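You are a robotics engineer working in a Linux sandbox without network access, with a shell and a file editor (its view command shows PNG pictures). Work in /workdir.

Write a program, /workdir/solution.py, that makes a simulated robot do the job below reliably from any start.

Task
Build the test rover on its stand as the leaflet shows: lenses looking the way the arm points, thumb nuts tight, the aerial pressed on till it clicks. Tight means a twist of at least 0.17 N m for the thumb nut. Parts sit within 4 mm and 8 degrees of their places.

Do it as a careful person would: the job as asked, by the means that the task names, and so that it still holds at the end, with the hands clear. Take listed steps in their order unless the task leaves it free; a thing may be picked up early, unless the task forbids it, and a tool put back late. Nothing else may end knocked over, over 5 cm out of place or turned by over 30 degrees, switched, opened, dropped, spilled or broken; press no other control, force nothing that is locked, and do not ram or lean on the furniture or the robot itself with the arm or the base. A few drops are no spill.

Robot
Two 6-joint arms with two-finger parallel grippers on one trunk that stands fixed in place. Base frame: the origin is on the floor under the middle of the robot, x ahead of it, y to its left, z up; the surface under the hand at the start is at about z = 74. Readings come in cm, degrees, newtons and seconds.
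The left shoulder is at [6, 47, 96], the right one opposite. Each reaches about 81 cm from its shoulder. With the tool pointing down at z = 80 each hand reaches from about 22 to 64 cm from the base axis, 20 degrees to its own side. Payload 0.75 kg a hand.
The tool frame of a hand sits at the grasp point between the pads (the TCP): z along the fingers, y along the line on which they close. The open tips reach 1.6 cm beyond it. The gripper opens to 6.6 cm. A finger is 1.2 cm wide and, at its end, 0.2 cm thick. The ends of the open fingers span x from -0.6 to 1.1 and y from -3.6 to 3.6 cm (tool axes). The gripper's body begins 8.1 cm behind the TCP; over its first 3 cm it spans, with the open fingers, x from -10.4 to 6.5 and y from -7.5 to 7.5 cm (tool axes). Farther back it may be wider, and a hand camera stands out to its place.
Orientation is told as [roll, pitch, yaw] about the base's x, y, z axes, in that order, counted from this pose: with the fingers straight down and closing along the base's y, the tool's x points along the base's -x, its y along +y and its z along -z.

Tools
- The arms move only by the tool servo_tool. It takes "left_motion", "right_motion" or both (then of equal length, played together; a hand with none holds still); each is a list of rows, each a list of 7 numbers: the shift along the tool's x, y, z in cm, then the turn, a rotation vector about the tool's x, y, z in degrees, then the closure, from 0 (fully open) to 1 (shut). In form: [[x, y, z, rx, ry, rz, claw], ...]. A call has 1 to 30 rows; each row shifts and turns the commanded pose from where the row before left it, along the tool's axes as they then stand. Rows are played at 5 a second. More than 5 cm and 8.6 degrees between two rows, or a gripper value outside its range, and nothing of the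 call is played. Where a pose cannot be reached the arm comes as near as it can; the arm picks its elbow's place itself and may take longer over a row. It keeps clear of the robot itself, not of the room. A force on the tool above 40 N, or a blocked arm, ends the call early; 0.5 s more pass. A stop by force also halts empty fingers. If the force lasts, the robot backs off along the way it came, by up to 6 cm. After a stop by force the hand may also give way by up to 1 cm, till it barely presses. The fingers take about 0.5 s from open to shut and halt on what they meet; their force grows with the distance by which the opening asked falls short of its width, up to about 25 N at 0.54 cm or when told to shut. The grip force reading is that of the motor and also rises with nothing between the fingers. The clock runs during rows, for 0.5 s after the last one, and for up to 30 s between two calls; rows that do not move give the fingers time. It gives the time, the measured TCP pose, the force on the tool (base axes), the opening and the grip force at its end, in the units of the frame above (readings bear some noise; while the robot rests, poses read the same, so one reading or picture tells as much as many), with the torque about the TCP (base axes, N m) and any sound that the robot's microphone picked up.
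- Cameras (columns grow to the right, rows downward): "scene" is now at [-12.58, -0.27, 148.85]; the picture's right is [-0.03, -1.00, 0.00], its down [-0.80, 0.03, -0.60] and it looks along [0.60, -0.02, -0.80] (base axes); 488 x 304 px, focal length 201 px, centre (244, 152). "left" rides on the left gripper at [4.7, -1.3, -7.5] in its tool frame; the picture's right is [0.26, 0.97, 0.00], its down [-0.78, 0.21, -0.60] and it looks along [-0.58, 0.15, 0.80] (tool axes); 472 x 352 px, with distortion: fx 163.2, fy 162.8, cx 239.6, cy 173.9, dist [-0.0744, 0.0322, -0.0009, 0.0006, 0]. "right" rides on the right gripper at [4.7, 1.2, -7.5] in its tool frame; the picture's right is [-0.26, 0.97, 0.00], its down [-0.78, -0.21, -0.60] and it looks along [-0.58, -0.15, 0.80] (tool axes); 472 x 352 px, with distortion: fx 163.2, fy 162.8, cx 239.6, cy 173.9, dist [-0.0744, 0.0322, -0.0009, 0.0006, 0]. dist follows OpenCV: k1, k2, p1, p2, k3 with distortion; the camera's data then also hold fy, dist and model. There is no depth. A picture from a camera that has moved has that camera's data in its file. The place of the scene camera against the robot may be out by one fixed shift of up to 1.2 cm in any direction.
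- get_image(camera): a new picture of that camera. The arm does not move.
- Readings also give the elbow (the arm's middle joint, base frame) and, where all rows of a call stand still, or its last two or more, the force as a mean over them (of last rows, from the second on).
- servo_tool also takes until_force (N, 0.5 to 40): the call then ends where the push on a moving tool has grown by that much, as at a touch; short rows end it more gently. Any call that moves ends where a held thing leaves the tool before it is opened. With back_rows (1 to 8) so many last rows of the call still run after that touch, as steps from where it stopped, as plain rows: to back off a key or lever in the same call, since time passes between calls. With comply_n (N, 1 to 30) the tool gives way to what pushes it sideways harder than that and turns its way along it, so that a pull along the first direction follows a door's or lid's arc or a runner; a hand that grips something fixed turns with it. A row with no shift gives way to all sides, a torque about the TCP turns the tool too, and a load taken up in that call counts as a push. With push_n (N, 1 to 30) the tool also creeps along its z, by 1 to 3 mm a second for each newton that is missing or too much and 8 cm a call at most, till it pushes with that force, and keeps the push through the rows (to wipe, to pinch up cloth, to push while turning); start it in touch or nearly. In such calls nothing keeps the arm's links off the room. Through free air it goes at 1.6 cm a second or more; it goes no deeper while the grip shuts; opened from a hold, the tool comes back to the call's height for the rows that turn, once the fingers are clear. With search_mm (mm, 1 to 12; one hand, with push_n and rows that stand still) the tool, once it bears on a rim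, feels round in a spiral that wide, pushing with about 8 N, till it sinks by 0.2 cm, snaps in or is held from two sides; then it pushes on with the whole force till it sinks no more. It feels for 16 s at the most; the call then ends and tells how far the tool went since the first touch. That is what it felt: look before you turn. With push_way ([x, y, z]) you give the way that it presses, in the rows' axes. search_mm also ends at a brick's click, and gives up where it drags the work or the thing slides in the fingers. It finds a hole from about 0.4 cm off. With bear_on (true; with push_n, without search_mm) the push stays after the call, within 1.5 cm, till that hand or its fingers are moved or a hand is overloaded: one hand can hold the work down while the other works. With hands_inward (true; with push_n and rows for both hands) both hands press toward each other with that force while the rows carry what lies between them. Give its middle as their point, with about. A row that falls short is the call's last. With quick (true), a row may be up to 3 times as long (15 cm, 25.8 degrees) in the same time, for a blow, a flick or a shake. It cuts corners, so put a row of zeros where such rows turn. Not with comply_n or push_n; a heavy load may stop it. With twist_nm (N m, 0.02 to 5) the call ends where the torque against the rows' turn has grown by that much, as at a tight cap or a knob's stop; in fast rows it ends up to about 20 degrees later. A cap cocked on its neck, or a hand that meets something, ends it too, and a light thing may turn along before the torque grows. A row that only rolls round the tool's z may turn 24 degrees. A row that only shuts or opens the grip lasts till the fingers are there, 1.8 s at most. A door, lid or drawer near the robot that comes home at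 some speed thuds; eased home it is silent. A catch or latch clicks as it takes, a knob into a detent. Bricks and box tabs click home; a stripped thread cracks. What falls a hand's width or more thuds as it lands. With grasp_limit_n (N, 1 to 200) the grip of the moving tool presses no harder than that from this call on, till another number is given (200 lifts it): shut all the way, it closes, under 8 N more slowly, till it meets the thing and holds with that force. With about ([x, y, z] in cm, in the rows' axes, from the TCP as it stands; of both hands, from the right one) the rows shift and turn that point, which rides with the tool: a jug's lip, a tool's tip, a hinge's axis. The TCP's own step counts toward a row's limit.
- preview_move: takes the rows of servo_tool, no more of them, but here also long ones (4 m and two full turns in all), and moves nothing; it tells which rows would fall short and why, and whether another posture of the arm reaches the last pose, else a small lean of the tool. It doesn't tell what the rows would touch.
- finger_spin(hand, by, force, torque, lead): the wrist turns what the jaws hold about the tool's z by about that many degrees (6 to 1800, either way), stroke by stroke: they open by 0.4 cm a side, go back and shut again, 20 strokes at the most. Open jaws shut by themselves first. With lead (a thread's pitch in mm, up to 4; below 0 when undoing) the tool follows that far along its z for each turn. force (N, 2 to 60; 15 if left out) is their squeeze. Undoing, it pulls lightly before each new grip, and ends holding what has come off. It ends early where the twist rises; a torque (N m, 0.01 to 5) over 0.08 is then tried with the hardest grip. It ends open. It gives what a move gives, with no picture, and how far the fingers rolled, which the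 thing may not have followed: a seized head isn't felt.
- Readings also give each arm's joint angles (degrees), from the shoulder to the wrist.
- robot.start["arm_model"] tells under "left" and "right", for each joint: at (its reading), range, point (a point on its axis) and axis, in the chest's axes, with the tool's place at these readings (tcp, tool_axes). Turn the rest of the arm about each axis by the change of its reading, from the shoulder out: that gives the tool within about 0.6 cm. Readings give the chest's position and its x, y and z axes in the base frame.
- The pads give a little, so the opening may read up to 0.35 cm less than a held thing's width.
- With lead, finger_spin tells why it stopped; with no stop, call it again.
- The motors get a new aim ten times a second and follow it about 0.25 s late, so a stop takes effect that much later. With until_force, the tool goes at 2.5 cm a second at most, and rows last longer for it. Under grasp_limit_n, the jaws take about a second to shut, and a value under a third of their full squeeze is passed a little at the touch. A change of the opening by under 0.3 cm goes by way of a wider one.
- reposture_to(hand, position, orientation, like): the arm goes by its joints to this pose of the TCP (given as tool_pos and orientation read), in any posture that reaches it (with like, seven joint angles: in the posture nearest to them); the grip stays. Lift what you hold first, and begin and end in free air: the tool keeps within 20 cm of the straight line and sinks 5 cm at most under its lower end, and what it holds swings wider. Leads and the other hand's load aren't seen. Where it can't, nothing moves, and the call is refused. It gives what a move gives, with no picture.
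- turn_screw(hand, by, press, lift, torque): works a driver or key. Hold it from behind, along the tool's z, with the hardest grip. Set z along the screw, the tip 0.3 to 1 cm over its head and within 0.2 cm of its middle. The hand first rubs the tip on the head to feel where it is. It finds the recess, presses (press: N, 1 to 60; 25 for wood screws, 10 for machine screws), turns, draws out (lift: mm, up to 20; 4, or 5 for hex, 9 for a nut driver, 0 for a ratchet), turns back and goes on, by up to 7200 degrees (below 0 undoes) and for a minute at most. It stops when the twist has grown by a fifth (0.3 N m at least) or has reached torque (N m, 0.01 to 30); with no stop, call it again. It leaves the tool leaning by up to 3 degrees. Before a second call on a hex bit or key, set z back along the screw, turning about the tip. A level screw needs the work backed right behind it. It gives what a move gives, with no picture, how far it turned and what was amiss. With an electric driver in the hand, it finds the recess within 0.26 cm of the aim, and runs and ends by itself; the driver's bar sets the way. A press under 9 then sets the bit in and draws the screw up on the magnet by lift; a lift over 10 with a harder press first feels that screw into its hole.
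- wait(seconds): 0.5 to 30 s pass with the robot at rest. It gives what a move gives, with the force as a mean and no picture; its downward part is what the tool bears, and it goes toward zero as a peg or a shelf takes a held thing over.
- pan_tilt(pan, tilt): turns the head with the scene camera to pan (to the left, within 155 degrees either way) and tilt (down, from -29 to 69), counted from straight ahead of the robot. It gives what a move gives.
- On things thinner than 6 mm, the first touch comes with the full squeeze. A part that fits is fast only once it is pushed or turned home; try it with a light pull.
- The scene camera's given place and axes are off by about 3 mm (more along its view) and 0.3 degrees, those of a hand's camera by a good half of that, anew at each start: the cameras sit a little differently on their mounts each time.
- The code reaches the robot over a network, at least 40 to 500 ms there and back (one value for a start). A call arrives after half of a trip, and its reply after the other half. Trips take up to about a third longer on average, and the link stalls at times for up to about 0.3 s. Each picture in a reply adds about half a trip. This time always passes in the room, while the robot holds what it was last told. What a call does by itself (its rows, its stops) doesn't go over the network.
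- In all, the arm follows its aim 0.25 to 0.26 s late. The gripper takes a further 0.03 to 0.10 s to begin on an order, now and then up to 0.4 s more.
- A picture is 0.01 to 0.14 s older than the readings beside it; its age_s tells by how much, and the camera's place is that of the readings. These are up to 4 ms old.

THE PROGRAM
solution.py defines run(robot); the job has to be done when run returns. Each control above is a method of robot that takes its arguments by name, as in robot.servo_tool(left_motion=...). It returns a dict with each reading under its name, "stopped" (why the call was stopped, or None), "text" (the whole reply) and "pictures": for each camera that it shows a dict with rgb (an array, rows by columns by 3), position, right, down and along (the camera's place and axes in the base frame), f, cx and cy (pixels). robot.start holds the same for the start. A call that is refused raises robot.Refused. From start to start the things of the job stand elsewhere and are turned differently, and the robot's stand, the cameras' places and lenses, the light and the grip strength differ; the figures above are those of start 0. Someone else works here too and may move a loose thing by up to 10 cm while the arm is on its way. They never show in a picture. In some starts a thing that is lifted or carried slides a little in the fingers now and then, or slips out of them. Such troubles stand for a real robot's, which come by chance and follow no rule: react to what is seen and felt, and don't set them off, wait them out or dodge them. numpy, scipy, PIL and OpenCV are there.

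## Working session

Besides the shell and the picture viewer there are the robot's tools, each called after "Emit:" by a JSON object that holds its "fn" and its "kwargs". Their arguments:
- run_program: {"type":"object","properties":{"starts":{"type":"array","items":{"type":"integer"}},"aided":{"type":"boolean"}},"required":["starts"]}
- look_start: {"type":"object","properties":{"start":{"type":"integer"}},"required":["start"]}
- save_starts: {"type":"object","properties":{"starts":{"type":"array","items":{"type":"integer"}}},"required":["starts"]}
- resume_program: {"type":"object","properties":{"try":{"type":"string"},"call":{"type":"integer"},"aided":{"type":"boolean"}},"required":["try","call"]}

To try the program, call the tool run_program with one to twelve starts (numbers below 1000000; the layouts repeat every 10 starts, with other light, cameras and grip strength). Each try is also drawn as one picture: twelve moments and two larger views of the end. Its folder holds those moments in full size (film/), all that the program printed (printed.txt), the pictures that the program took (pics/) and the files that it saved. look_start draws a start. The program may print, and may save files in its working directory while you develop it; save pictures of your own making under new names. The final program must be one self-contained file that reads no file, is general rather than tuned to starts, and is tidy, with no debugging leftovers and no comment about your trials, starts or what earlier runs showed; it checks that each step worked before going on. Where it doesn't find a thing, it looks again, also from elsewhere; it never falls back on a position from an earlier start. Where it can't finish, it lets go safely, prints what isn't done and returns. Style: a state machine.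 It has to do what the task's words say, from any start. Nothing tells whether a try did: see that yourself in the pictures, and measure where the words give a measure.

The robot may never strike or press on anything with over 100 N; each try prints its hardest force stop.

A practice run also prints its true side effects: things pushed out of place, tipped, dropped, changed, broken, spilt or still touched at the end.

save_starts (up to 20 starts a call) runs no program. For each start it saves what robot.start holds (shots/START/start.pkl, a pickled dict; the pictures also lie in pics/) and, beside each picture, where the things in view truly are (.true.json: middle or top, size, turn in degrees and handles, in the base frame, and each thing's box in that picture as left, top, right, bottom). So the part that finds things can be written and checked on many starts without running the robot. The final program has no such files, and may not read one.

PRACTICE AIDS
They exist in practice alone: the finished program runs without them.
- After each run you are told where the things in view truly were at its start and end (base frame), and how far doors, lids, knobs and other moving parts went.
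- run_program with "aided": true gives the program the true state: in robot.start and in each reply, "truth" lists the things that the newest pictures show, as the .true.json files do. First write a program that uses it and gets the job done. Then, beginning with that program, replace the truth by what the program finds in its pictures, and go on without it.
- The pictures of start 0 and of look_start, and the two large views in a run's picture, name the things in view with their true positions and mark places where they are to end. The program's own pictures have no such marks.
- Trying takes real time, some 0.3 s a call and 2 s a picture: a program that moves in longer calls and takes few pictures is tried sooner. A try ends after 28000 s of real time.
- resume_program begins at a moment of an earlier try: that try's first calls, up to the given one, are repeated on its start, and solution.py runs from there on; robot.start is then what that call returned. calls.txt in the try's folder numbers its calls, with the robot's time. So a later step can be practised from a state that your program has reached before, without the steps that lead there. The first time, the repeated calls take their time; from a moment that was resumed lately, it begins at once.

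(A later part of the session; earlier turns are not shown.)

View /workdir/tmp/legs051.png

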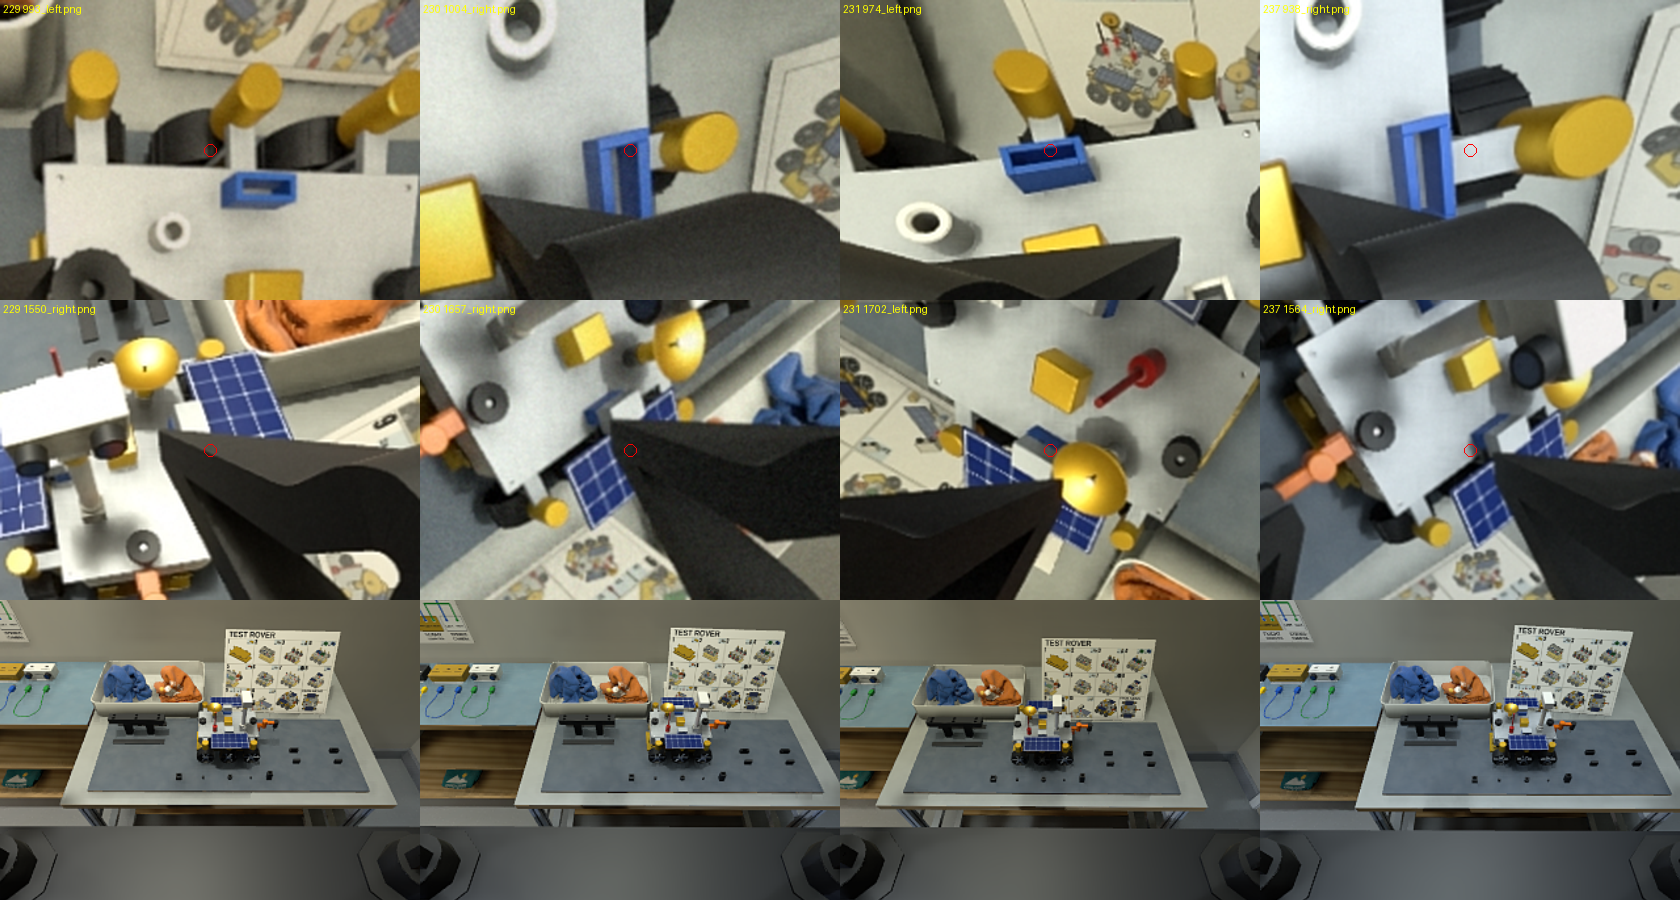

